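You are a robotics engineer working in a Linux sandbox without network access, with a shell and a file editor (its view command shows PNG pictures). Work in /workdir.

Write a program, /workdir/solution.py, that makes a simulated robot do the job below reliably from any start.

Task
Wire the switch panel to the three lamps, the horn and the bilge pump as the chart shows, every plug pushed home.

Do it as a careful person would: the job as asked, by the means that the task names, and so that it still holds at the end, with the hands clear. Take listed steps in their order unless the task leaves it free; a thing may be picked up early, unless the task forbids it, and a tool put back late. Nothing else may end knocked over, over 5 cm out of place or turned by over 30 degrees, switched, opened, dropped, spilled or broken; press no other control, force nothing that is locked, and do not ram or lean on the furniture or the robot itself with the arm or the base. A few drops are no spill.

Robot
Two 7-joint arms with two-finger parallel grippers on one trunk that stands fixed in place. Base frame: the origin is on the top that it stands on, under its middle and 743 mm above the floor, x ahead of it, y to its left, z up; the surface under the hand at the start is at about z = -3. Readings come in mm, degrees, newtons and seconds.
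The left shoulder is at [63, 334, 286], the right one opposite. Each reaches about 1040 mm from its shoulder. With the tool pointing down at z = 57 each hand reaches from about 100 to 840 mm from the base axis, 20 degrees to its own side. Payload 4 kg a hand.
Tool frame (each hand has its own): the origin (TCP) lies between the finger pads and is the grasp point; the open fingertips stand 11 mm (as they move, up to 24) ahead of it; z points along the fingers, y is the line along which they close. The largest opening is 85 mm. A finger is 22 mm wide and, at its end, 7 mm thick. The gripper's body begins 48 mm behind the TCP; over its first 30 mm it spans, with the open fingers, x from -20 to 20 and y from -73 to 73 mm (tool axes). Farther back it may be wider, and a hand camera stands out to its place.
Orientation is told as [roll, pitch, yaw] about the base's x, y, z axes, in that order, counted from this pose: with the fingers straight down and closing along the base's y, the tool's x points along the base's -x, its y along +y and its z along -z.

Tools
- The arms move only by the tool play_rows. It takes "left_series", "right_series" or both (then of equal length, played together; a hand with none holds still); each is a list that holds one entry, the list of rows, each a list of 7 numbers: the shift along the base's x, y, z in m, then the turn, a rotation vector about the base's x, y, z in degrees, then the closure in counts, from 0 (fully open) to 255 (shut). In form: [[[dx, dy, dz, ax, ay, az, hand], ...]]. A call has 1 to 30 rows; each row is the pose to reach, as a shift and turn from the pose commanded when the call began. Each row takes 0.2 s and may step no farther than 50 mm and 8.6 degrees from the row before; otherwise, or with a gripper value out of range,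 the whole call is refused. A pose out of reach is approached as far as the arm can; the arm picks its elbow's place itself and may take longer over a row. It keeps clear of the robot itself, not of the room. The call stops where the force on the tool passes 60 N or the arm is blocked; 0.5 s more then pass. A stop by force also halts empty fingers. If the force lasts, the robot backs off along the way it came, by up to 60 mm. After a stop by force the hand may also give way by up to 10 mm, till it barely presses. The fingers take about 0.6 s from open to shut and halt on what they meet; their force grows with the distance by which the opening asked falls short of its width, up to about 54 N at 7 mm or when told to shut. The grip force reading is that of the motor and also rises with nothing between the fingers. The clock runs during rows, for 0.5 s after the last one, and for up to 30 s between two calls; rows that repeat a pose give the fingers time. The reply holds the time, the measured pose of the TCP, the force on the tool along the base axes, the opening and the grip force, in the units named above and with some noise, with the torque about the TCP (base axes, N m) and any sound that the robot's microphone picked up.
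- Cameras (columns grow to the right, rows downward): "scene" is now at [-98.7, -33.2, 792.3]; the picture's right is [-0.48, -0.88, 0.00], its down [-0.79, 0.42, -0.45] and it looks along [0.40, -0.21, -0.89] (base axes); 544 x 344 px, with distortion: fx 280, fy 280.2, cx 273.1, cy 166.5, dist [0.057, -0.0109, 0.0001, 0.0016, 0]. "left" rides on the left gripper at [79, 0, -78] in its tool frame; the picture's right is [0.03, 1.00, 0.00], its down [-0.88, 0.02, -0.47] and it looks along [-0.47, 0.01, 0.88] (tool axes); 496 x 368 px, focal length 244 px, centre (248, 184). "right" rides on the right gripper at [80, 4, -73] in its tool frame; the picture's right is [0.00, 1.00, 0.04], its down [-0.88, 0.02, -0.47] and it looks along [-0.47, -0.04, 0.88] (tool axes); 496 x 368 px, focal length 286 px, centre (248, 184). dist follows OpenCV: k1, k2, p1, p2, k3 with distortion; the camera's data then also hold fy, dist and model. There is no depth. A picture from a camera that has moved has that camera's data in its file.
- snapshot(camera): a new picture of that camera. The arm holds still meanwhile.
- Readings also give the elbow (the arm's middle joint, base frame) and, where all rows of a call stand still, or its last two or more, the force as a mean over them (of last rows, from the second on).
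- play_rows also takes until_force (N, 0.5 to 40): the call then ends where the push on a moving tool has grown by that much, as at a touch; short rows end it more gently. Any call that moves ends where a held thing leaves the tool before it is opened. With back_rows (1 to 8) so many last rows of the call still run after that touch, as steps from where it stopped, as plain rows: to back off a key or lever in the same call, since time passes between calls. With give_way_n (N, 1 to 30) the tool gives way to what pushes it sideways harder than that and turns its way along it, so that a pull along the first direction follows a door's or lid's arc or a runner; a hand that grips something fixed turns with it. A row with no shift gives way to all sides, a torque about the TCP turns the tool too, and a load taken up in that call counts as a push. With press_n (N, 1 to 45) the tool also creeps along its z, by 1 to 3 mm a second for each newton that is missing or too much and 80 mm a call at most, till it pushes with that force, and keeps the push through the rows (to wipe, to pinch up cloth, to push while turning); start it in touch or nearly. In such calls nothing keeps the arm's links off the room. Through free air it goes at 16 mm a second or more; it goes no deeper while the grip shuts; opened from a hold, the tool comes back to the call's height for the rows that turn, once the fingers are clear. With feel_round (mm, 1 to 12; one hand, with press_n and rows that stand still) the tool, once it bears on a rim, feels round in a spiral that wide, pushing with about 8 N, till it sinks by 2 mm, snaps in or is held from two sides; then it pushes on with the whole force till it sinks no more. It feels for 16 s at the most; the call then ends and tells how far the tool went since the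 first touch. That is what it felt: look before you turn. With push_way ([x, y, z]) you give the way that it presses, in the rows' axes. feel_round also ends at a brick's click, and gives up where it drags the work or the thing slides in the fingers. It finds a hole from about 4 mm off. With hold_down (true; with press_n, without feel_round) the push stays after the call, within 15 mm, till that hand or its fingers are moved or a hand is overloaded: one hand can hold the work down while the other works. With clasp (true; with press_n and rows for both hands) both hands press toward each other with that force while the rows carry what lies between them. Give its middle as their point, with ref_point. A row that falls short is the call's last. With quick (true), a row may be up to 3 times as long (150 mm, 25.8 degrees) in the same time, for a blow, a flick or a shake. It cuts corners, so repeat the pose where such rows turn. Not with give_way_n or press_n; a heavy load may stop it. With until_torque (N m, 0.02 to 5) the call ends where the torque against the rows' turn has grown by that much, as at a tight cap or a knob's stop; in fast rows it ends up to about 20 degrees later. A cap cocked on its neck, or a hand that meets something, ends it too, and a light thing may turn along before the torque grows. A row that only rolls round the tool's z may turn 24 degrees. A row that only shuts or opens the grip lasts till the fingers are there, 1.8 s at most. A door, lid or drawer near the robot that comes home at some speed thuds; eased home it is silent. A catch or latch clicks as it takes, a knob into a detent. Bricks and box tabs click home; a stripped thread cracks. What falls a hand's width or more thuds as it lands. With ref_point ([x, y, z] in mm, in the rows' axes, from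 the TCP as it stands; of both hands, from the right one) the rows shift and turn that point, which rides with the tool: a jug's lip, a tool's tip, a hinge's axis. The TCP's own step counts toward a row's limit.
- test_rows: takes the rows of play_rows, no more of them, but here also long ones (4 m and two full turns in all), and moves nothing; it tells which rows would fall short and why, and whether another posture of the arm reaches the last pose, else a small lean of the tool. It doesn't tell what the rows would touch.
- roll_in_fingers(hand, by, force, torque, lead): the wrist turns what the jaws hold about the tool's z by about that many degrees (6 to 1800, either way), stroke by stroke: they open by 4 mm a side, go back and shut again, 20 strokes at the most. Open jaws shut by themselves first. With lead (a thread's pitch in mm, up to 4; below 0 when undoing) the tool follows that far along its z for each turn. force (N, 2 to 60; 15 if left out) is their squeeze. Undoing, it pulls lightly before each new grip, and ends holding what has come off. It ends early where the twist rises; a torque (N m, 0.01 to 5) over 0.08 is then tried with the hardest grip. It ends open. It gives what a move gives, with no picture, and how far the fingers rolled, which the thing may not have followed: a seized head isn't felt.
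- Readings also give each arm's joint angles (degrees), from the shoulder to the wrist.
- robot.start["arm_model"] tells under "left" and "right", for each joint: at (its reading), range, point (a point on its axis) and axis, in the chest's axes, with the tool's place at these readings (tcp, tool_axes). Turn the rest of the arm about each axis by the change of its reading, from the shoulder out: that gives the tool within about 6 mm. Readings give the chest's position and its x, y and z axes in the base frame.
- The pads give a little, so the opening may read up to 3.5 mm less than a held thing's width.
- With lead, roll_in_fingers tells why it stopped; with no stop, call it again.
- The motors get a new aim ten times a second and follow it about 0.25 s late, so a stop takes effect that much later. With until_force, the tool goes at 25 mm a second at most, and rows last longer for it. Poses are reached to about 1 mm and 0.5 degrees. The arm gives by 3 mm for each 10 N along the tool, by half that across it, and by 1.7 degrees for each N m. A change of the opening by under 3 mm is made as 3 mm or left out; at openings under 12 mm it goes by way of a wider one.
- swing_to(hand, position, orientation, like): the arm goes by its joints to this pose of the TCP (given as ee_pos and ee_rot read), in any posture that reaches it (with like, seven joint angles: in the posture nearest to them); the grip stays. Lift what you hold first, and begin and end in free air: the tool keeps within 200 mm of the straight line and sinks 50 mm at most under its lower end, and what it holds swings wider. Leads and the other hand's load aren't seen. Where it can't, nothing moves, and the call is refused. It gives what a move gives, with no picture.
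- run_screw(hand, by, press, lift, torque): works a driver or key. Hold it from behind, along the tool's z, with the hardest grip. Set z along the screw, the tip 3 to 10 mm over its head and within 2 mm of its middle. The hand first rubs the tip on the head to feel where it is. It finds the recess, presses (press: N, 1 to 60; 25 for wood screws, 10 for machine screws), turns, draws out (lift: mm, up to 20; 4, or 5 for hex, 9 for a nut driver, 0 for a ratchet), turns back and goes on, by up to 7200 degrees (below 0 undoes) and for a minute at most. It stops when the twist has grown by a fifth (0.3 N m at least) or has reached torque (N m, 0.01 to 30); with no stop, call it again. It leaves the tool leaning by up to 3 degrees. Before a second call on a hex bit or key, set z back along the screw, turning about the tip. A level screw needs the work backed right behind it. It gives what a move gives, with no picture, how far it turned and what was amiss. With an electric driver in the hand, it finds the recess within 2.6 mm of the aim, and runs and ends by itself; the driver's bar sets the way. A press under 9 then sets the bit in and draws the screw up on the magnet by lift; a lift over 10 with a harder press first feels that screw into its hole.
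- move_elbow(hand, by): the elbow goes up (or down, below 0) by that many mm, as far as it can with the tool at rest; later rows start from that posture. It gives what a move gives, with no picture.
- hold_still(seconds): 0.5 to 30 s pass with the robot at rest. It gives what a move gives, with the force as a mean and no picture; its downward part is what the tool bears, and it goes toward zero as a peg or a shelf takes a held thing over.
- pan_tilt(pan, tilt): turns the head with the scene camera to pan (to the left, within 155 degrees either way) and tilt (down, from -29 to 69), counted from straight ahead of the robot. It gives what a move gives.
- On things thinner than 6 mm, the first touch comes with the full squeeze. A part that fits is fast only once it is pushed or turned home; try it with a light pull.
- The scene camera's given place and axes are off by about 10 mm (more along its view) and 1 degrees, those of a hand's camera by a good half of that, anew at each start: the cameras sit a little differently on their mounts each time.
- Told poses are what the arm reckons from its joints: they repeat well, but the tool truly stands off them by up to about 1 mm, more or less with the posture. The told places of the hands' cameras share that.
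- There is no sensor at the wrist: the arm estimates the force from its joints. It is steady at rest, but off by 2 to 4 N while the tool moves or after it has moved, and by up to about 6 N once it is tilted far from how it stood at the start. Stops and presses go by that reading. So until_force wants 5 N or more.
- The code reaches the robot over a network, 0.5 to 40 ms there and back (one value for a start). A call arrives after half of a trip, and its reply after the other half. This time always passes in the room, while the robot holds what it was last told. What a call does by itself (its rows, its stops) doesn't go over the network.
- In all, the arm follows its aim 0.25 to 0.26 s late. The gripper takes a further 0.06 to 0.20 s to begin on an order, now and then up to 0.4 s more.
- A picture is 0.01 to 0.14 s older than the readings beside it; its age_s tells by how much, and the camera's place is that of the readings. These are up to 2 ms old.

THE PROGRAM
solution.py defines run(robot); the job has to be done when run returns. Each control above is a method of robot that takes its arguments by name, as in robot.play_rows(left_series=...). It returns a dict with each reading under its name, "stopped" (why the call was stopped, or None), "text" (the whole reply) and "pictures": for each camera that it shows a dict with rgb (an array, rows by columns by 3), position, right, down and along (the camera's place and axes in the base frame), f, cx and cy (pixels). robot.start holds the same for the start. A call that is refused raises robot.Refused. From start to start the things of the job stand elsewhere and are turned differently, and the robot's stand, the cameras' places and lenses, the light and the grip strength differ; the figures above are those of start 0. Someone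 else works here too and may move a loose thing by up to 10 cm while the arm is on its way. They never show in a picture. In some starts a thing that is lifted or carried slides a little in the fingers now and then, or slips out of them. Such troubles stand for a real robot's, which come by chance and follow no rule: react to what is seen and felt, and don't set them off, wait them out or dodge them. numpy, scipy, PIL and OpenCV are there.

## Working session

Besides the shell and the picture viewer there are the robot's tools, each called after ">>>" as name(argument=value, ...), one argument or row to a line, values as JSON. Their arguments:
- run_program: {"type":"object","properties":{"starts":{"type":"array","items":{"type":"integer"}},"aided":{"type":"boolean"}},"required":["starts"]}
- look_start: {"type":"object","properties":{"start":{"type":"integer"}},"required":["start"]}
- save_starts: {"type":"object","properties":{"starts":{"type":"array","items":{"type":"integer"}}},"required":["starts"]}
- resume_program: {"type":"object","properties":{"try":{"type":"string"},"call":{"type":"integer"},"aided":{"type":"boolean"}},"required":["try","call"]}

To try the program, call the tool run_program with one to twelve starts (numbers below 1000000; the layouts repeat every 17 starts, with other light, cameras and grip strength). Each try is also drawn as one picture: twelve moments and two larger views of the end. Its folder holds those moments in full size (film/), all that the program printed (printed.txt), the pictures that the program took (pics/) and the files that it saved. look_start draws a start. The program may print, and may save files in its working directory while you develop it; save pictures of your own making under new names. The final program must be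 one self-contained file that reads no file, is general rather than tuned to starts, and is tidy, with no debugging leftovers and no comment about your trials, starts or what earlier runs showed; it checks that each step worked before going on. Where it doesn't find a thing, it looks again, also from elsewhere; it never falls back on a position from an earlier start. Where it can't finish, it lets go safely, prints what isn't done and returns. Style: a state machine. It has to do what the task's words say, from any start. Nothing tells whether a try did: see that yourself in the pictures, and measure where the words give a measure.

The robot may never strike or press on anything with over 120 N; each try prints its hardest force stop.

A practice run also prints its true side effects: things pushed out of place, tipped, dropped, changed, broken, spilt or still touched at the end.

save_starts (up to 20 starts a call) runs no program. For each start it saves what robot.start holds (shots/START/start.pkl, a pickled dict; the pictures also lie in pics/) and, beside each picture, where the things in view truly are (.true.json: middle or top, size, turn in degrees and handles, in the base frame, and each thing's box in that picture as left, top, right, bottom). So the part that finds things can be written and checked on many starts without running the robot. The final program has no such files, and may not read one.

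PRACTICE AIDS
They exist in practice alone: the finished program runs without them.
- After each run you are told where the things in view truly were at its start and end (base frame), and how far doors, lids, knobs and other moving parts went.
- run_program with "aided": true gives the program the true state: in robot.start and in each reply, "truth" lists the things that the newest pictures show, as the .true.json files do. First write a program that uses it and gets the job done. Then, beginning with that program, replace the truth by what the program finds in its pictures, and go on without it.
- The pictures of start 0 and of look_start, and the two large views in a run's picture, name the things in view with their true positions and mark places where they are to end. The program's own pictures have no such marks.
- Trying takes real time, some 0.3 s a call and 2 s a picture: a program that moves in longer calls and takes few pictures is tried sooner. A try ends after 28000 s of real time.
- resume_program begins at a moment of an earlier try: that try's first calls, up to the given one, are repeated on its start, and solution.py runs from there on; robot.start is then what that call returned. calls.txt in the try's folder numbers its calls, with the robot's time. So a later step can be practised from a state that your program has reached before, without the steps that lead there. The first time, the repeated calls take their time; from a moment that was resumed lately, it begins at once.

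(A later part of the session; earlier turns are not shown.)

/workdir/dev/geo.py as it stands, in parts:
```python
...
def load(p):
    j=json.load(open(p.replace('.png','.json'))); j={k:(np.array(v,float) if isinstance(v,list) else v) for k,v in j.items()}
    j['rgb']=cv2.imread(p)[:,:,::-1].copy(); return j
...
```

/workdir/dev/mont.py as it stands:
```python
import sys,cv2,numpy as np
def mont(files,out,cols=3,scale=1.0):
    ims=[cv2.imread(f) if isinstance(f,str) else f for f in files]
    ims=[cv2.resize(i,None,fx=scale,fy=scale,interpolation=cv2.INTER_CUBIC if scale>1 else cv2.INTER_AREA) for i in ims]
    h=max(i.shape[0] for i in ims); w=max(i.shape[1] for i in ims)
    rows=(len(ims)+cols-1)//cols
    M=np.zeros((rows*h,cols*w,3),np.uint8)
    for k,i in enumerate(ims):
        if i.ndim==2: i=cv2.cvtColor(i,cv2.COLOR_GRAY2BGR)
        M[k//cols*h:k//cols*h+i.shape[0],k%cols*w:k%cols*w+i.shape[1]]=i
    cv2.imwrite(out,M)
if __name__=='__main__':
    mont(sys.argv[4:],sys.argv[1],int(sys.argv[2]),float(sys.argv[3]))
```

View /workdir/view/m.png

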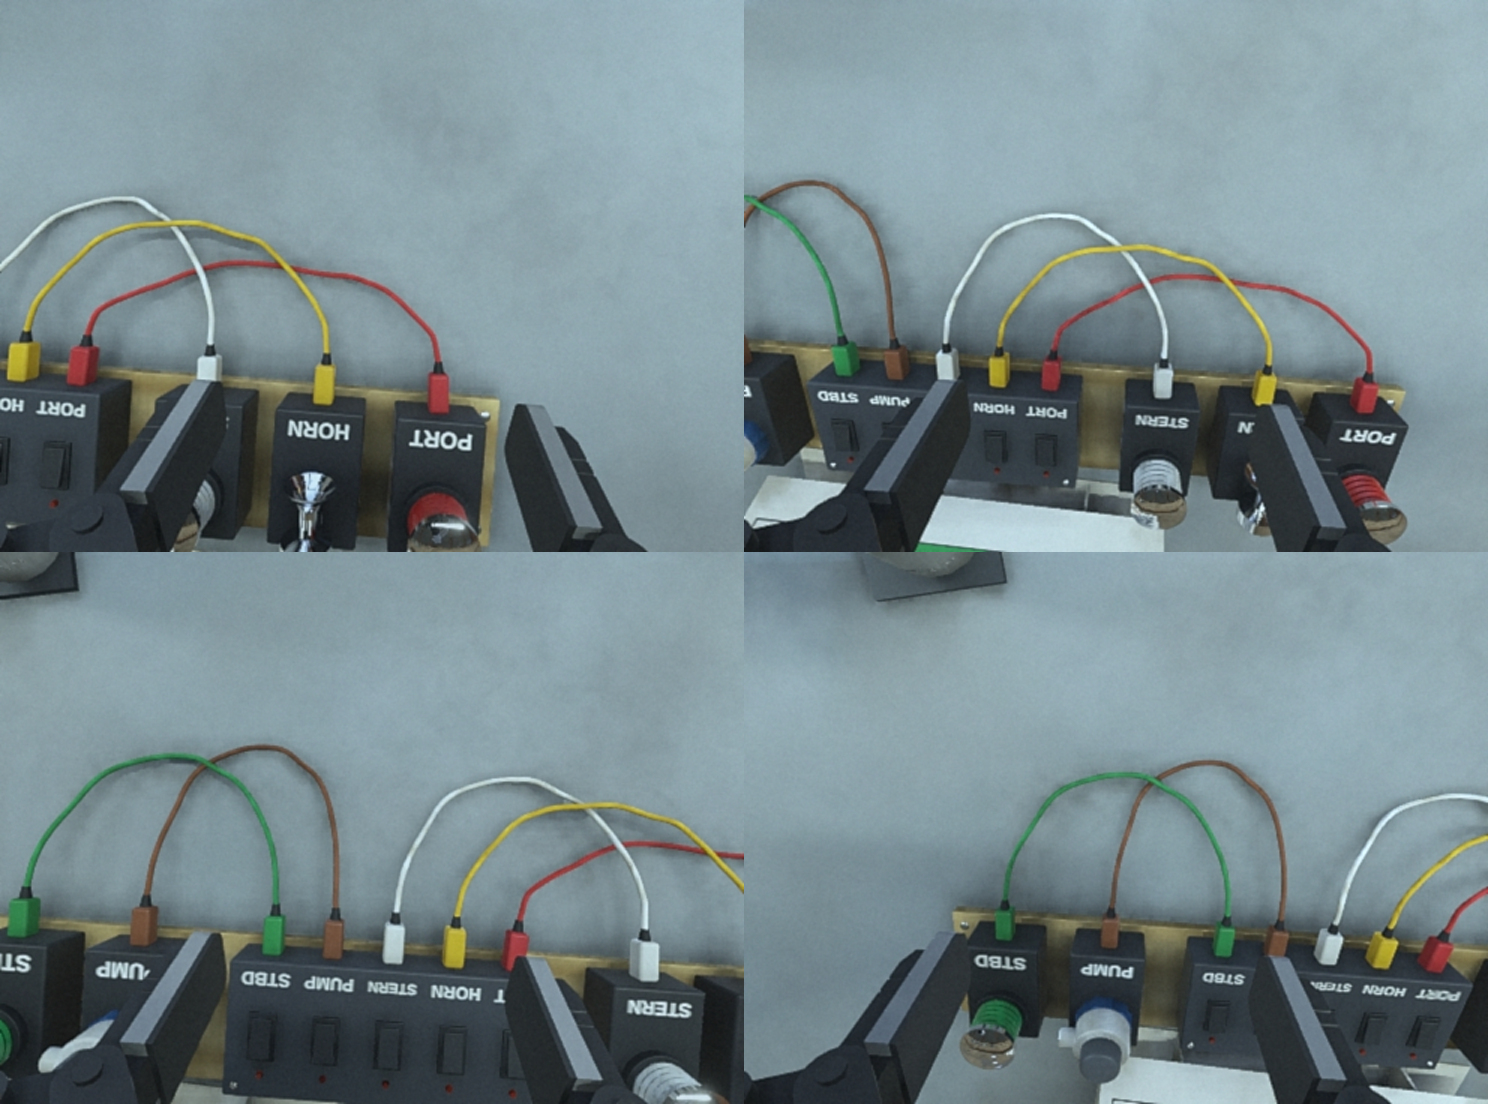

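>>> run_program(
  starts=[626910,216789,795802,202435,552446,555996,105283,184661,499804,83847,107688,499843],
)

```text
start 626910: the program ran to its end; ended at 791 s after 515 calls; force stops 0; side effects: none; picture: runs/058_start626910/film.png
truly, at the start (base frame, mm): red lead middle [287.0, 215.0, 2.0]; red plug middle [383.0, 262.0, 7.0], turned -81.0 degrees; red plug middle [393.0, 198.0, 7.0], turned -81.0 degrees; yellow lead middle [181.0, 334.0, 2.0]; yellow plug middle [286.0, 364.0, 7.0], turned -93.0 degrees; yellow plug middle [277.0, 303.0, 7.0], turned -77.0 degrees; white lead middle [260.0, -70.0, 2.0]; white plug middle [357.0, -17.0, 7.0], turned -70.0 degrees; white plug middle [357.0, -63.0, 7.0], turned -64.0 degrees; brown lead middle [225.0, -209.0, 2.0]; brown plug middle [343.0, -184.0, 7.0], turned -89.0 degrees; brown plug middle [305.0, -271.0, 7.0], turned -106.0 degrees; green lead middle [235.0, 104.0, 2.0]; green plug middle [356.0, 118.0, 7.0], turned -94.0 degrees; green plug middle [307.0, 32.0, 7.0], turned -122.0 degrees; wiring chart middle [654.0, 102.0, 148.0], turned -90.0 degrees
truly, at the end (base frame, mm): red lead middle [349.0, 280.0, 22.0]; red plug middle [420.0, 418.0, 36.0], turned -90.0 degrees; red plug middle [418.0, 140.0, 36.0], turned -91.0 degrees; yellow lead middle [334.0, 211.0, 22.0]; yellow plug middle [420.0, 328.0, 36.0], turned -90.0 degrees; yellow plug middle [418.0, 92.0, 36.0], turned -91.0 degrees; white lead middle [327.0, 142.0, 17.0]; white plug middle [419.0, 238.0, 36.0], turned -90.0 degrees; white plug middle [418.0, 44.0, 36.0], turned -91.0 degrees; brown lead middle [320.0, -80.0, 17.0]; brown plug middle [417.0, -5.0, 36.0], turned -90.0 degrees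; brown plug middle [416.0, -151.0, 36.0], turned -91.0 degrees; green lead middle [324.0, -152.0, 20.0]; green plug middle [417.0, -53.0, 36.0], turned -90.0 degrees; green plug middle [416.0, -246.0, 36.0], turned -91.0 degrees
All five leads are wired.

start 216789: the program ran to its end; ended at 1136 s after 725 calls; force stops 0; side effects: none; picture: runs/058_start216789/film.png
truly, at the start (base frame, mm): red lead middle [169.0, 20.0, -5.0]; red plug middle [233.0, 112.0, -1.0], turned -53.0 degrees; red plug middle [263.0, 56.0, -1.0], turned -40.0 degrees; yellow lead middle [238.0, 119.0, -6.0]; yellow plug middle [325.0, 181.0, -1.0], turned -72.0 degrees; yellow plug middle [345.0, 120.0, -1.0], turned -72.0 degrees; white lead middle [268.0, -134.0, -4.0]; white plug middle [379.0, -113.0, -1.0], turned -93.0 degrees; white plug middle [359.0, -181.0, -1.0], turned -97.0 degrees; brown lead middle [292.0, -318.0, -6.0]; brown plug middle [398.0, -303.0, -1.0], turned -90.0 degrees; brown plug middle [387.0, -337.0, -1.0], turned -85.0 degrees; green lead middle [266.0, -101.0, -4.0]; green plug middle [318.0, -12.0, -1.0], turned -51.0 degrees; green plug middle [369.0, -57.0, -1.0], turned -52.0 degrees; wiring chart middle [655.0, 50.0, 156.0], turned -72.0 degrees
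truly, at the end (base frame, mm): red lead middle [286.0, 173.0, 14.0]; red plug middle [318.0, 326.0, 28.0], turned -73.0 degrees; red plug middle [389.0, 57.0, 28.0], turned -76.0 degrees; yellow lead middle [291.0, 104.0, 11.0]; yellow plug middle [341.0, 240.0, 28.0], turned -75.0 degrees; yellow plug middle [401.0, 11.0, 28.0], turned -77.0 degrees; white lead middle [303.0, 27.0, 9.0]; white plug middle [364.0, 152.0, 28.0], turned -72.0 degrees; white plug middle [413.0, -36.0, 27.0], turned -75.0 degrees; brown lead middle [349.0, -175.0, 8.0]; brown plug middle [425.0, -82.0, 28.0], turned -75.0 degrees; brown plug middle [462.0, -224.0, 27.0], turned -76.0 degrees; green lead middle [413.0, -220.0, 14.0]; green plug middle [437.0, -128.0, 28.0], turned -75.0 degrees; green plug middle [486.0, -316.0, 28.0], turned -76.0 degrees
All five leads are wired.

start 795802: the program ran to its end; ended at 871 s after 592 calls; force stops 0; side effects: none; picture: runs/058_start795802/film.png
truly, at the start (base frame, mm): red lead middle [280.0, 220.0, -2.0]; red plug middle [399.0, 242.0, 3.0], turned -93.0 degrees; red plug middle [361.0, 159.0, 3.0], turned -100.0 degrees; yellow lead middle [198.0, 417.0, -2.0]; yellow plug middle [300.0, 454.0, 3.0], turned -93.0 degrees; yellow plug middle [299.0, 364.0, 3.0], turned -98.0 degrees; white lead middle [252.0, -8.0, -2.0]; white plug middle [367.0, -23.0, 3.0], turned -103.0 degrees; white plug middle [323.0, -73.0, 3.0], turned -111.0 degrees; brown lead middle [293.0, -183.0, -2.0]; brown plug middle [385.0, -135.0, 3.0], turned -81.0 degrees; brown plug middle [403.0, -208.0, 3.0], turned -87.0 degrees; green lead middle [275.0, 99.0, -2.0]; green plug middle [382.0, 133.0, 3.0], turned -85.0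 degrees; green plug middle [373.0, 76.0, 3.0], turned -85.0 degrees; wiring chart middle [677.0, 123.0, 141.0], turned -94.0 degrees
truly, at the end (base frame, mm): red lead middle [364.0, 285.0, 18.0]; red plug middle [434.0, 424.0, 32.0], turned -89.0 degrees; red plug middle [433.0, 145.0, 32.0], turned -91.0 degrees; yellow lead middle [351.0, 216.0, 15.0]; yellow plug middle [434.0, 334.0, 32.0], turned -90.0 degrees; yellow plug middle [433.0, 97.0, 32.0], turned -91.0 degrees; white lead middle [342.0, 150.0, 13.0]; white plug middle [434.0, 244.0, 32.0], turned -89.0 degrees; white plug middle [433.0, 50.0, 32.0], turned -92.0 degrees; brown lead middle [336.0, -71.0, 14.0]; brown plug middle [433.0, 2.0, 32.0], turned -90.0 degrees; brown plug middle [433.0, -146.0, 32.0], turned -90.0 degrees; green lead middle [352.0, -144.0, 25.0]; green plug middle [433.0, -240.0, 32.0], turned -90.0 degrees; green plug middle [433.0, -47.0, 32.0], turned -88.0 degrees
All five leads are wired.

start 202435: the program ran to its end; ended at 1005 s after 667 calls; force stops 0; side effects: none; picture: runs/058_start202435/film.png
truly, at the start (base frame, mm): red lead middle [198.0, 123.0, -4.0]; red plug middle [300.0, 146.0, -1.0], turned -90.0 degrees; red plug middle [298.0, 102.0, -1.0], turned -88.0 degrees; yellow lead middle [247.0, 268.0, -5.0]; yellow plug middle [361.0, 264.0, -1.0], turned -110.0 degrees; yellow plug middle [326.0, 207.0, -1.0], turned -105.0 degrees; white lead middle [162.0, -162.0, -5.0]; white plug middle [260.0, -147.0, -1.0], turned -104.0 degrees; white plug middle [259.0, -188.0, -1.0], turned -103.0 degrees; brown lead middle [198.0, -227.0, -3.0]; brown plug middle [307.0, -255.0, -1.0], turned -115.0 degrees; brown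 plug middle [274.0, -282.0, -1.0], turned -106.0 degrees; green lead middle [220.0, 56.0, -5.0]; green plug middle [346.0, 74.0, -1.0], turned -106.0 degrees; green plug middle [270.0, -50.0, -1.0], turned -143.0 degrees; wiring chart middle [624.0, -26.0, 139.0], turned -101.0 degrees
truly, at the end (base frame, mm): red lead middle [338.0, 193.0, 15.0]; red plug middle [427.0, 320.0, 28.0], turned -98.0 degrees; red plug middle [385.0, 44.0, 29.0], turned -100.0 degrees; yellow lead middle [314.0, 126.0, 12.0]; yellow plug middle [414.0, 231.0, 28.0], turned -99.0 degrees; yellow plug middle [378.0, -3.0, 28.0], turned -99.0 degrees; white lead middle [296.0, 57.0, 9.0]; white plug middle [400.0, 142.0, 28.0], turned -98.0 degrees; white plug middle [371.0, -50.0, 28.0], turned -99.0 degrees; brown lead middle [257.0, -155.0, 10.0]; brown plug middle [364.0, -97.0, 28.0], turned -99.0 degrees; brown plug middle [341.0, -243.0, 28.0], turned -99.0 degrees; green lead middle [250.0, -233.0, 15.0]; green plug middle [356.0, -144.0, 28.0], turned -99.0 degrees; green plug middle [327.0, -337.0, 28.0], turned -99.0 degrees
All five leads are wired.

start 552446: the program ran to its end; ended at 786 s after 548 calls; force stops 0; side effects: none; picture: runs/058_start552446/film.png
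truly, at the start (base frame, mm): red lead middle [513.0, 113.0, -1.0]; red plug middle [591.0, 59.0, 1.0], turned -143.0 degrees; red plug middle [568.0, 27.0, 3.0], turned -156.0 degrees; yellow lead middle [783.0, 232.0, -3.0]; yellow plug middle [742.0, 146.0, 1.0], turned 132.0 degrees; yellow plug middle [683.0, 169.0, 1.0], turned 134.0 degrees; white lead middle [296.0, 83.0, -2.0]; white plug middle [395.0, 33.0, 1.0], turned -131.0 degrees; white plug middle [346.0, -11.0, 1.0], turned -128.0 degrees; brown lead middle [211.0, 84.0, -3.0]; brown plug middle [257.0, -10.0, 1.0], turned -170.0 degrees; brown plug middle [194.0, -26.0, 1.0], turned -180.0 degrees; green lead middle [456.0, 84.0, -2.0]; green plug middle [505.0, -11.0, 1.0], turned -151.0 degrees; green plug middle [428.0, -20.0, 1.0], turned 176.0 degrees; wiring chart middle [551.0, -272.0, 155.0], turned -174.0 degrees
truly, at the end (base frame, mm): red lead middle [664.0, 53.0, 22.0]; red plug middle [815.0, 1.0, 31.0], turned -172.0 degrees; red plug middle [541.0, -26.0, 31.0], turned -174.0 degrees; yellow lead middle [600.0, 66.0, 20.0]; yellow plug middle [726.0, -8.0, 31.0], turned -174.0 degrees; yellow plug middle [492.0, -31.0, 31.0], turned -175.0 degrees; white lead middle [518.0, 60.0, 16.0]; white plug middle [636.0, -17.0, 31.0], turned -174.0 degrees; white plug middle [442.0, -36.0, 31.0], turned -174.0 degrees; brown lead middle [310.0, 48.0, 11.0]; brown plug middle [393.0, -41.0, 31.0], turned -173.0 degrees; brown plug middle [248.0, -56.0, 31.0], turned -174.0 degrees; green lead middle [242.0, 4.0, 18.0]; green plug middle [343.0, -46.0, 33.0], turned -174.0 degrees; green plug middle [154.0, -65.0, 31.0], turned -174.0 degrees; wiring chart middle [551.0, -272.0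, 155.0], turned -174.0 degrees
All five leads are wired.

start 555996: the program ran to its end; ended at 925 s after 578 calls; force stops 0; side effects: none; picture: runs/058_start555996/film.png
truly, at the start (base frame, mm): red lead middle [204.0, 127.0, -4.0]; red plug middle [243.0, 216.0, 1.0], turned -44.0 degrees; red plug middle [282.0, 200.0, 1.0], turned -22.0 degrees; yellow lead middle [250.0, 368.0, -4.0]; yellow plug middle [345.0, 368.0, 1.0], turned -115.0 degrees; yellow plug middle [348.0, 312.0, 1.0], turned -103.0 degrees; white lead middle [196.0, -55.0, -2.0]; white plug middle [289.0, -14.0, 1.0], turned -93.0 degrees; white plug middle [306.0, -98.0, 1.0], turned -95.0 degrees; brown lead middle [124.0, -207.0, -4.0]; brown plug middle [212.0, -172.0, 1.0], turned -84.0 degrees; brown plug middle [233.0, -198.0, 1.0], turned -75.0 degrees; green lead middle [255.0, 19.0, -4.0]; green plug middle [377.0, -4.0, 1.0], turned -110.0 degrees; green plug middle [303.0, -69.0, 1.0], turned -124.0 degrees; wiring chart middle [647.0, 35.0, 143.0], turned -91.0 degrees
truly, at the end (base frame, mm): red lead middle [339.0, 272.0, 16.0]; red plug middle [415.0, 407.0, 30.0], turned -93.0 degrees; red plug middle [398.0, 127.0, 30.0], turned -94.0 degrees; yellow lead middle [319.0, 203.0, 16.0]; yellow plug middle [410.0, 317.0, 30.0], turned -93.0 degrees; yellow plug middle [396.0, 80.0, 30.0], turned -94.0 degrees; white lead middle [307.0, 136.0, 11.0]; white plug middle [404.0, 227.0, 30.0], turned -92.0 degrees; white plug middle [393.0, 33.0, 30.0], turned -94.0 degrees; brown lead middle [289.0, -82.0, 12.0]; brown plug middle [390.0, -14.0, 30.0], turned -93.0 degrees; brown plug middle [381.0, -162.0, 30.0], turned -94.0 degrees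; green lead middle [291.0, -153.0, 11.0]; green plug middle [387.0, -62.0, 30.0], turned -93.0 degrees; green plug middle [376.0, -256.0, 30.0], turned -94.0 degrees
All five leads are wired.

start 105283: the program ran to its end; ended at 764 s after 500 calls; force stops 0; side effects: none; picture: runs/058_start105283/film.png
truly, at the start (base frame, mm): red lead middle [728.0, 117.0, -6.0]; red plug middle [719.0, 10.0, -2.0], turned 148.0 degrees; red plug middle [680.0, 39.0, -2.0], turned 138.0 degrees; yellow lead middle [826.0, 286.0, -6.0]; yellow plug middle [826.0, 171.0, -2.0], turned 167.0 degrees; yellow plug middle [739.0, 218.0, -2.0], turned 143.0 degrees; white lead middle [294.0, 75.0, -6.0]; white plug middle [396.0, 69.0, -2.0], turned -110.0 degrees; white plug middle [360.0, -28.0, -2.0], turned -126.0 degrees; brown lead middle [180.0, 121.0, -6.0]; brown plug middle [229.0, 21.0, -2.0], turned -166.0 degrees; brown plug middle [141.0, 18.0, -2.0], turned 175.0 degrees; green lead middle [517.0, 134.0, -6.0]; green plug middle [625.0, 71.0, -2.0], turned -134.0 degrees; green plug middle [490.0, 16.0, -2.0], turned -178.0 degrees; wiring chart middle [577.0, -254.0, 132.0], turned -170.0 degrees
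truly, at the end (base frame, mm): red lead middle [716.0, 68.0, 14.0]; red plug middle [863.0, 15.0, 27.0], turned -173.0 degrees; red plug middle [587.0, -16.0, 27.0], turned -174.0 degrees; yellow lead middle [647.0, 75.0, 14.0]; yellow plug middle [774.0, 5.0, 28.0], turned -173.0 degrees; yellow plug middle [539.0, -22.0, 27.0], turned -175.0 degrees; white lead middle [581.0, 75.0, 9.0]; white plug middle [684.0, -5.0, 27.0], turned -173.0 degrees; white plug middle [491.0, -27.0, 27.0], turned -174.0 degrees; brown lead middle [360.0, 56.0, 9.0]; brown plug middle [443.0, -33.0, 27.0], turned -173.0 degrees; brown plug middle [297.0, -49.0, 27.0], turned -174.0 degrees; green lead middle [288.0, 43.0, 12.0]; green plug middle [395.0, -38.0, 28.0], turned -173.0 degrees; green plug middle [203.0, -60.0, 27.0], turned -174.0 degrees; wiring chart middle [577.0, -254.0, 132.0], turned -170.0 degrees
All five leads are wired.

start 184661: the program ran to its end; ended at 971 s after 622 calls; force stops 0; side effects: none; picture: runs/058_start184661/film.png
truly, at the start (base frame, mm): red lead middle [276.0, 178.0, 0.0]; red plug middle [363.0, 149.0, 2.0], turned -132.0 degrees; red plug middle [347.0, 85.0, 2.0], turned -127.0 degrees; yellow lead middle [292.0, 272.0, -1.0]; yellow plug middle [394.0, 303.0, 2.0], turned -94.0 degrees; yellow plug middle [392.0, 237.0, 2.0], turned -89.0 degrees; white lead middle [253.0, -54.0, -1.0]; white plug middle [358.0, -104.0, 2.0], turned -127.0 degrees; white plug middle [305.0, -129.0, 2.0], turned -121.0 degrees; brown lead middle [242.0, -189.0, -2.0]; brown plug middle [338.0, -242.0, 2.0], turned -143.0 degrees; brown plug middle [269.0, -297.0, 2.0], turned -144.0 degrees; green lead middle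 [242.0, -23.0, -1.0]; green plug middle [316.0, 43.0, 2.0], turned -72.0 degrees; green plug middle [357.0, -17.0, 2.0], turned -72.0 degrees; wiring chart middle [677.0, -85.0, 141.0], turned -103.0 degrees
truly, at the end (base frame, mm): red lead middle [409.0, 195.0, 11.0]; red plug middle [501.0, 323.0, 30.0], turned -97.0 degrees; red plug middle [452.0, 47.0, 30.0], turned -104.0 degrees; yellow lead middle [384.0, 133.0, 12.0]; yellow plug middle [486.0, 235.0, 30.0], turned -100.0 degrees; yellow plug middle [444.0, 1.0, 30.0], turned -102.0 degrees; white lead middle [379.0, 62.0, 19.0]; white plug middle [470.0, 147.0, 31.0], turned -100.0 degrees; white plug middle [435.0, -45.0, 31.0], turned 167.0 degrees; brown lead middle [319.0, -149.0, 12.0]; brown plug middle [427.0, -92.0, 30.0], turned -99.0 degrees; brown plug middle [401.0, -238.0, 30.0], turned -100.0 degrees; green lead middle [315.0, -208.0, 17.0]; green plug middle [419.0, -137.0, 31.0], turned -100.0 degrees; green plug middle [385.0, -331.0, 30.0], turned -101.0 degrees
All five leads are wired.

start 499804: the program ran to its end; ended at 889 s after 571 calls; force stops 0; side effects: none; picture: runs/058_start499804/film.png
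truly, at the start (base frame, mm): red lead middle [647.0, 227.0, -4.0]; red plug middle [720.0, 143.0, 0.0], turned -165.0 degrees; red plug middle [585.0, 112.0, 0.0], turned 163.0 degrees; yellow lead middle [753.0, 263.0, -4.0]; yellow plug middle [804.0, 191.0, 0.0], turned -160.0 degrees; yellow plug middle [759.0, 144.0, 0.0], turned -170.0 degrees; white lead middle [340.0, 106.0, -4.0]; white plug middle [404.0, 4.0, 0.0], turned -159.0 degrees; white plug middle [331.0, 13.0, 0.0], turned -160.0 degrees; brown lead middle [211.0, 114.0, -4.0]; brown plug middle [250.0, 8.0, 0.0], turned -173.0 degrees; brown plug middle [195.0, 17.0, 0.0], turned -170.0 degrees; green lead middle [414.0, 193.0, -4.0]; green plug middle [510.0, 125.0, 0.0], turned -139.0 degrees; green plug middle [454.0, 112.0, 0.0], turned -128.0 degrees; wiring chart middle [605.0, -220.0, 142.0], turned -167.0 degrees
truly, at the end (base frame, mm): red lead middle [694.0, 129.0, 21.0]; red plug middle [847.0, 96.0, 29.0], turned -164.0 degrees; red plug middle [575.0, 26.0, 29.0], turned -166.0 degrees; yellow lead middle [623.0, 124.0, 15.0]; yellow plug middle [760.0, 74.0, 29.0], turned -165.0 degrees; yellow plug middle [530.0, 14.0, 29.0], turned -166.0 degrees; white lead middle [556.0, 115.0, 10.0]; white plug middle [673.0, 51.0, 29.0], turned -165.0 degrees; white plug middle [484.0, 2.0, 29.0], turned -166.0 degrees; brown lead middle [342.0, 65.0, 11.0]; brown plug middle [438.0, -10.0, 29.0], turned -165.0 degrees; brown plug middle [295.0, -47.0, 29.0], turned -166.0 degrees; green lead middle [276.0, 43.0, 15.0]; green plug middle [393.0, -21.0, 30.0], turned -165.0 degrees; green plug middle [204.0, -71.0, 29.0], turned -167.0 degrees; wiring chart middle [605.0, -220.0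, 142.0], turned -167.0 degrees
All five leads are wired.

start 83847: the program ran to its end; ended at 1073 s after 676 calls; force stops 0; side effects: none; picture: runs/058_start83847/film.png
truly, at the start (base frame, mm): red lead middle [140.0, 136.0, -5.0]; red plug middle [265.0, 146.0, 0.0], turned -97.0 degrees; red plug middle [184.0, 21.0, 0.0], turned -142.0 degrees; yellow lead middle [267.0, 63.0, -5.0]; yellow plug middle [337.0, 154.0, 0.0], turned -44.0 degrees; yellow plug middle [370.0, 77.0, 0.0], turned -60.0 degrees; white lead middle [163.0, -171.0, -5.0]; white plug middle [270.0, -136.0, 0.0], turned -88.0 degrees; white plug middle [261.0, -216.0, 0.0], turned -88.0 degrees; brown lead middle [266.0, -320.0, -4.0]; brown plug middle [333.0, -235.0, 0.0], turned -58.0 degrees; brown plug middle [381.0, -317.0, 0.0], turned -88.0 degrees; green lead middle [263.0, 18.0, -2.0]; green plug middle [370.0, 8.0, 0.0], turned -104.0 degrees; green plug middle [353.0, -29.0, 0.0], turned -99.0 degrees; wiring chart middle [638.0, -38.0, 146.0], turned -85.0 degrees
truly, at the end (base frame, mm): red lead middle [303.0, 148.0, 16.0]; red plug middle [370.0, 287.0, 30.0], turned -87.0 degrees; red plug middle [383.0, 13.0, 29.0], turned -90.0 degrees; yellow lead middle [297.0, 76.0, 9.0]; yellow plug middle [374.0, 197.0, 30.0], turned -87.0 degrees; yellow plug middle [386.0, -38.0, 30.0], turned -88.0 degrees; white lead middle [290.0, 8.0, 13.0]; white plug middle [378.0, 107.0, 29.0], turned -87.0 degrees; white plug middle [388.0, -87.0, 30.0], turned -87.0 degrees; brown lead middle [297.0, -218.0, 11.0]; brown plug middle [390.0, -137.0, 30.0], turned -87.0 degrees; brown plug middle [397.0, -282.0, 30.0], turned -87.0 degrees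; green lead middle [325.0, -276.0, 18.0]; green plug middle [393.0, -186.0, 30.0], turned -87.0 degrees; green plug middle [402.0, -377.0, 29.0], turned -88.0 degrees
All five leads are wired.

start 107688: the program ran to its end; ended at 1006 s after 650 calls; force stops 0; side effects: none; picture: runs/058_start107688/film.png
truly, at the start (base frame, mm): red lead middle [208.0, 155.0, 3.0]; red plug middle [300.0, 99.0, 6.0], turned -134.0 degrees; red plug middle [267.0, 72.0, 5.0], turned -128.0 degrees; yellow lead middle [269.0, 212.0, 1.0]; yellow plug middle [359.0, 243.0, 5.0], turned -91.0 degrees; yellow plug middle [377.0, 209.0, 5.0], turned -75.0 degrees; white lead middle [241.0, -109.0, 1.0]; white plug middle [355.0, -91.0, 5.0], turned -96.0 degrees; white plug middle [327.0, -175.0, 5.0], turned -109.0 degrees; brown lead middle [267.0, -277.0, 1.0]; brown plug middle [375.0, -257.0, 5.0], turned -100.0 degrees; brown plug middle [354.0, -359.0, 5.0], turned -120.0 degrees; green lead middle [272.0, 11.0, 1.0]; green plug middle [380.0, 24.0, 5.0], turned -102.0 degrees; green plug middle [367.0, -38.0, 5.0], turned -102.0 degrees; wiring chart middle [666.0, -45.0, 161.0], turned -92.0 degrees
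truly, at the end (base frame, mm): red lead middle [338.0, 163.0, 24.0]; red plug middle [418.0, 296.0, 35.0], turned -91.0 degrees; red plug middle [405.0, 21.0, 35.0], turned -95.0 degrees; yellow lead middle [325.0, 94.0, 17.0]; yellow plug middle [414.0, 207.0, 35.0], turned -93.0 degrees; yellow plug middle [402.0, -28.0, 35.0], turned -93.0 degrees; white lead middle [312.0, 25.0, 16.0]; white plug middle [409.0, 117.0, 34.0], turned -92.0 degrees; white plug middle [399.0, -77.0, 35.0], turned -94.0 degrees; brown lead middle [295.0, -193.0, 16.0]; brown plug middle [397.0, -127.0, 35.0], turned -92.0 degrees; brown plug middle [390.0, -272.0, 35.0], turned -94.0 degrees; green lead middle [297.0, -268.0, 17.0]; green plug middle [395.0, -175.0, 35.0], turned -93.0 degrees; green plug middle [385.0, -367.0, 35.0], turned -93.0 degrees
All five leads are wired.

start 499843: the program ran to its end; ended at 1146 s after 725 calls; force stops 0; side effects: none; picture: runs/058_start499843/film.png
truly, at the start (base frame, mm): red lead middle [290.0, 87.0, -3.0]; red plug middle [366.0, 174.0, 2.0], turned -56.0 degrees; red plug middle [388.0, 109.0, 2.0], turned -55.0 degrees; yellow lead middle [181.0, 217.0, -3.0]; yellow plug middle [250.0, 300.0, 2.0], turned -59.0 degrees; yellow plug middle [287.0, 241.0, 2.0], turned -54.0 degrees; white lead middle [287.0, -100.0, -3.0]; white plug middle [394.0, -89.0, 2.0], turned -101.0 degrees; white plug middle [381.0, -152.0, 2.0], turned -101.0 degrees; brown lead middle [204.0, -195.0, -3.0]; brown plug middle [308.0, -171.0, 2.0], turned -103.0 degrees; brown plug middle [303.0, -249.0, 2.0], turned -102.0 degrees; green lead middle [234.0, -28.0, -1.0]; green plug middle [323.0, 30.0, 2.0], turned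 -74.0 degrees; green plug middle [342.0, -30.0, 2.0], turned -76.0 degrees; wiring chart middle [654.0, -14.0, 146.0], turned -88.0 degrees
truly, at the end (base frame, mm): red lead middle [334.0, 228.0, 17.0]; red plug middle [401.0, 368.0, 31.0], turned -88.0 degrees; red plug middle [406.0, 91.0, 31.0], turned -89.0 degrees; yellow lead middle [320.0, 159.0, 17.0]; yellow plug middle [403.0, 278.0, 31.0], turned -89.0 degrees; yellow plug middle [407.0, 42.0, 31.0], turned -91.0 degrees; white lead middle [314.0, 90.0, 13.0]; white plug middle [405.0, 188.0, 31.0], turned -88.0 degrees; white plug middle [408.0, -6.0, 32.0], turned -91.0 degrees; brown lead middle [313.0, -133.0, 12.0]; brown plug middle [409.0, -56.0, 31.0], turned -88.0 degrees; brown plug middle [412.0, -202.0, 31.0], turned -90.0 degrees; green lead middle [341.0, -195.0, 19.0]; green plug middle [410.0, -104.0, 32.0], turned -89.0 degrees; green plug middle [413.0, -297.0, 31.0], turned -89.0 degrees
All five leads are wired.
```

```bash
cd /workdir; cmp solution.py runs/058_start499843/solution.py && cmp solution.py runs/057_start515827/solution.py && echo same; python3 - <<'EOF'
import sys,glob,json,cv2,numpy as np
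sys.path.insert(0,'dev')
from mont import mont
ims=[]
for r in('058_start184661','058_start552446'):
    ims+=[cv2.imread(f)[110:330] for f in sorted(f for f in glob.glob(f'runs/{r}/pics/*.png') if 'scene' not in f)[-3:-1]]
mont(ims,'view/m.png',2,1.6)
ims=[]
for d in sorted(glob.glob('runs/05[78]_*')):
    F=[f for f in sorted(glob.glob(d+'/pics/*.json')) if 'scene' not in f and '/000' not in f][:45]
    J=[json.load(open(f)) for f in F]
    C=[f for f,j in zip(F,J) if j['position'][2]>330 and j['along'][2]>-0.9999]
    def paper(f):
        h=cv2.cvtColor(cv2.imread(f[:-4]+'png'),cv2.COLOR_BGR2HSV)
        return ((h[...,0]>45)&(h[...,0]<85)&(h[...,1]>110)).sum()*((h[...,1]<50)&(h[...,2]>170)).mean()
    ims.append(cv2.imread(max(C,key=lambda f:np.dot(json.load(open(f))['along'],(0,0,-1))>0.975 and paper(f))[:-4]+'png')[::-1,::-1][0:230,100:400])
mont(ims,'view/c.png',6,0.95)
EOF
```

```text
same
```

View /workdir/view/m.png

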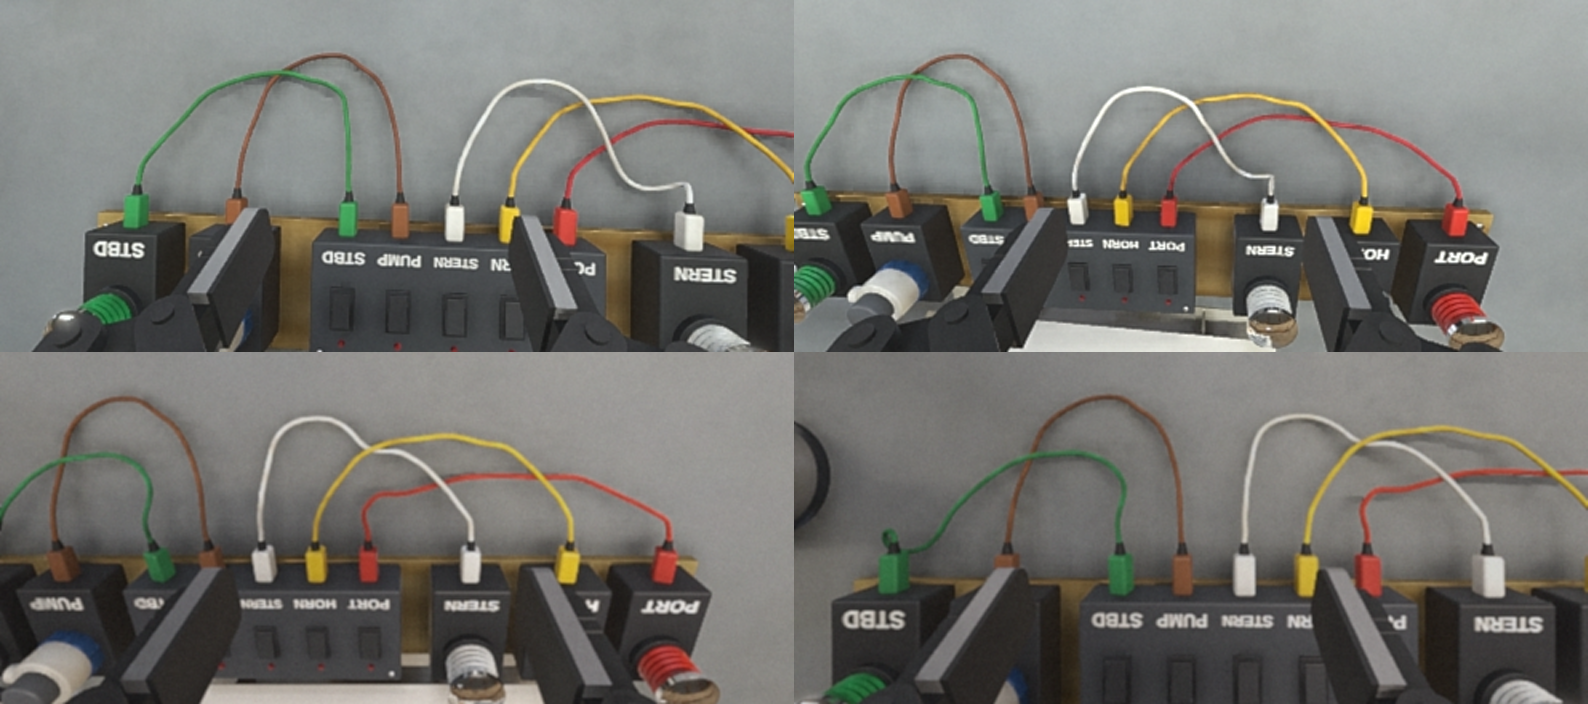

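View /workdir/view/c.png

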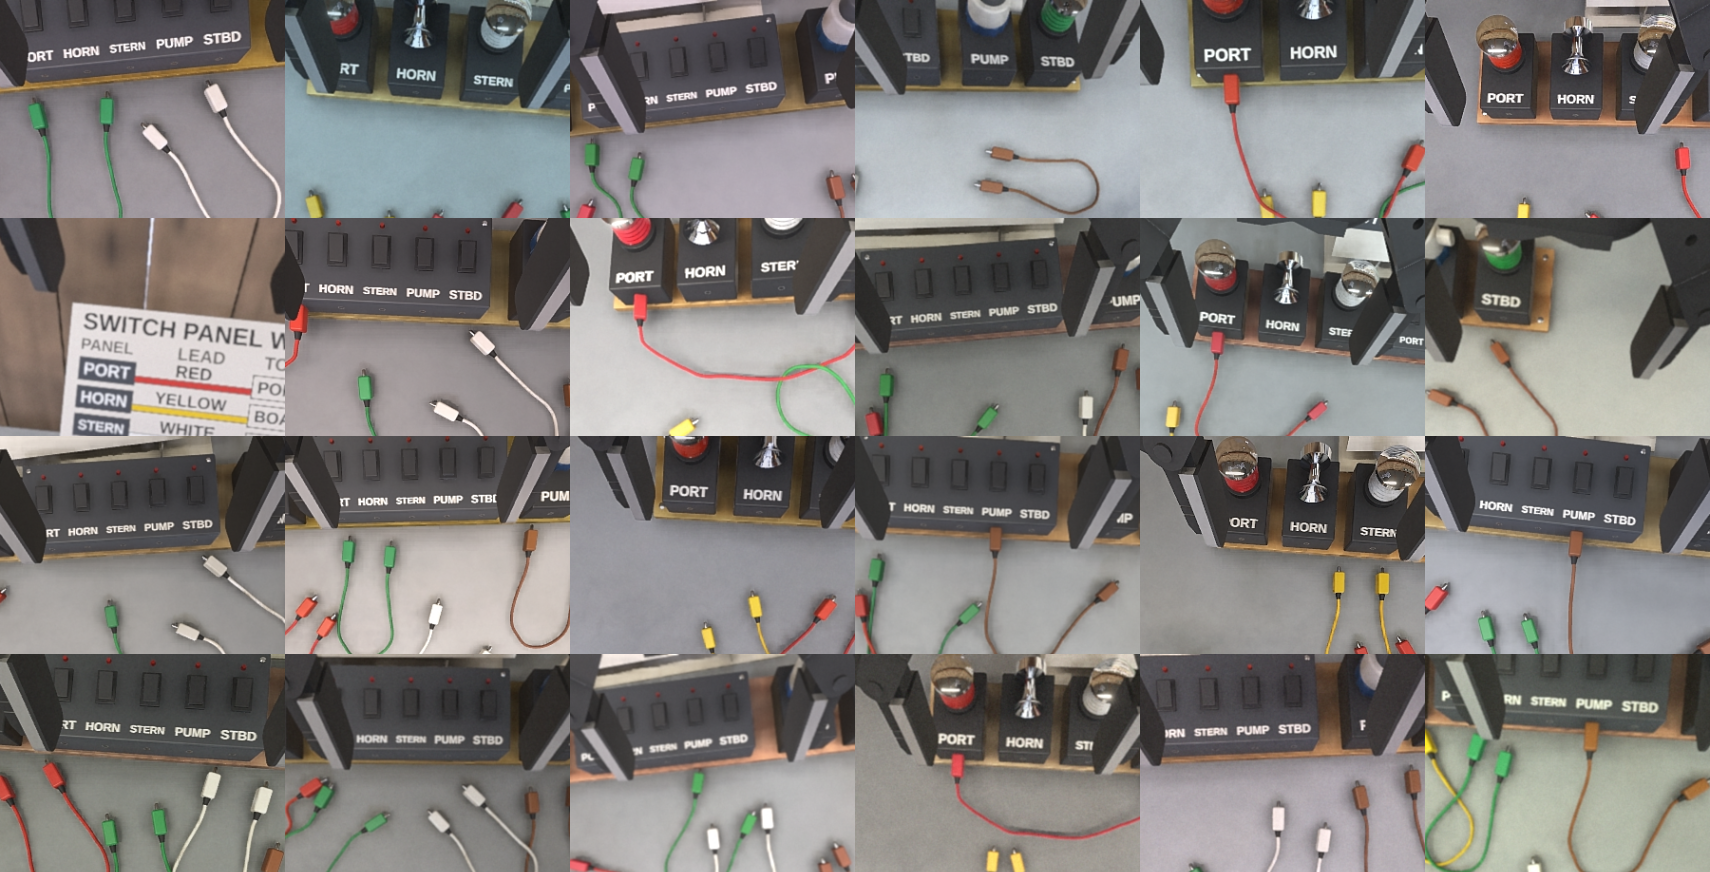

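```bash
cd /workdir && python3 - <<'EOF'
import sys,glob,json,cv2,numpy as np
sys.path.insert(0,'dev')
from mont import mont
ims=[]
for d in sorted(glob.glob('runs/05[78]_*')):
    F=[f for f in sorted(glob.glob(d+'/pics/*.json')) if 'scene' not in f and '/000' not in f][:45]
    f=max(F,key=lambda f:json.load(open(f))['position'][2])
    ims.append(cv2.imread(f[:-4]+'png')[::-1,::-1][70:330,130:496])
mont(ims,'view/c.png',6,0.78)
EOF
```

```text
(no output)
```

View /workdir/view/c.png

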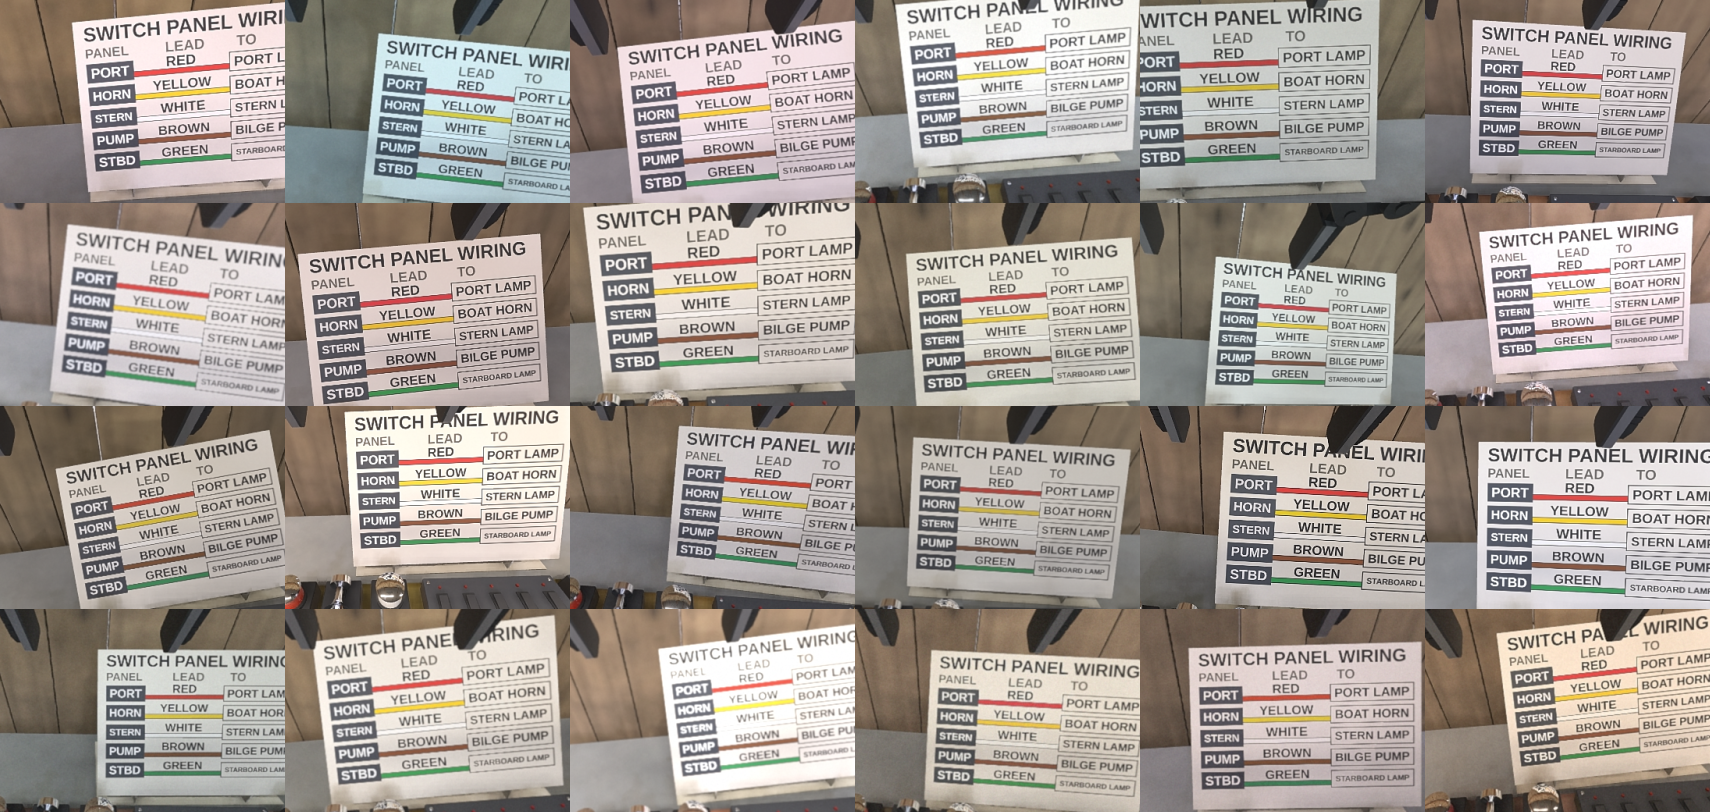

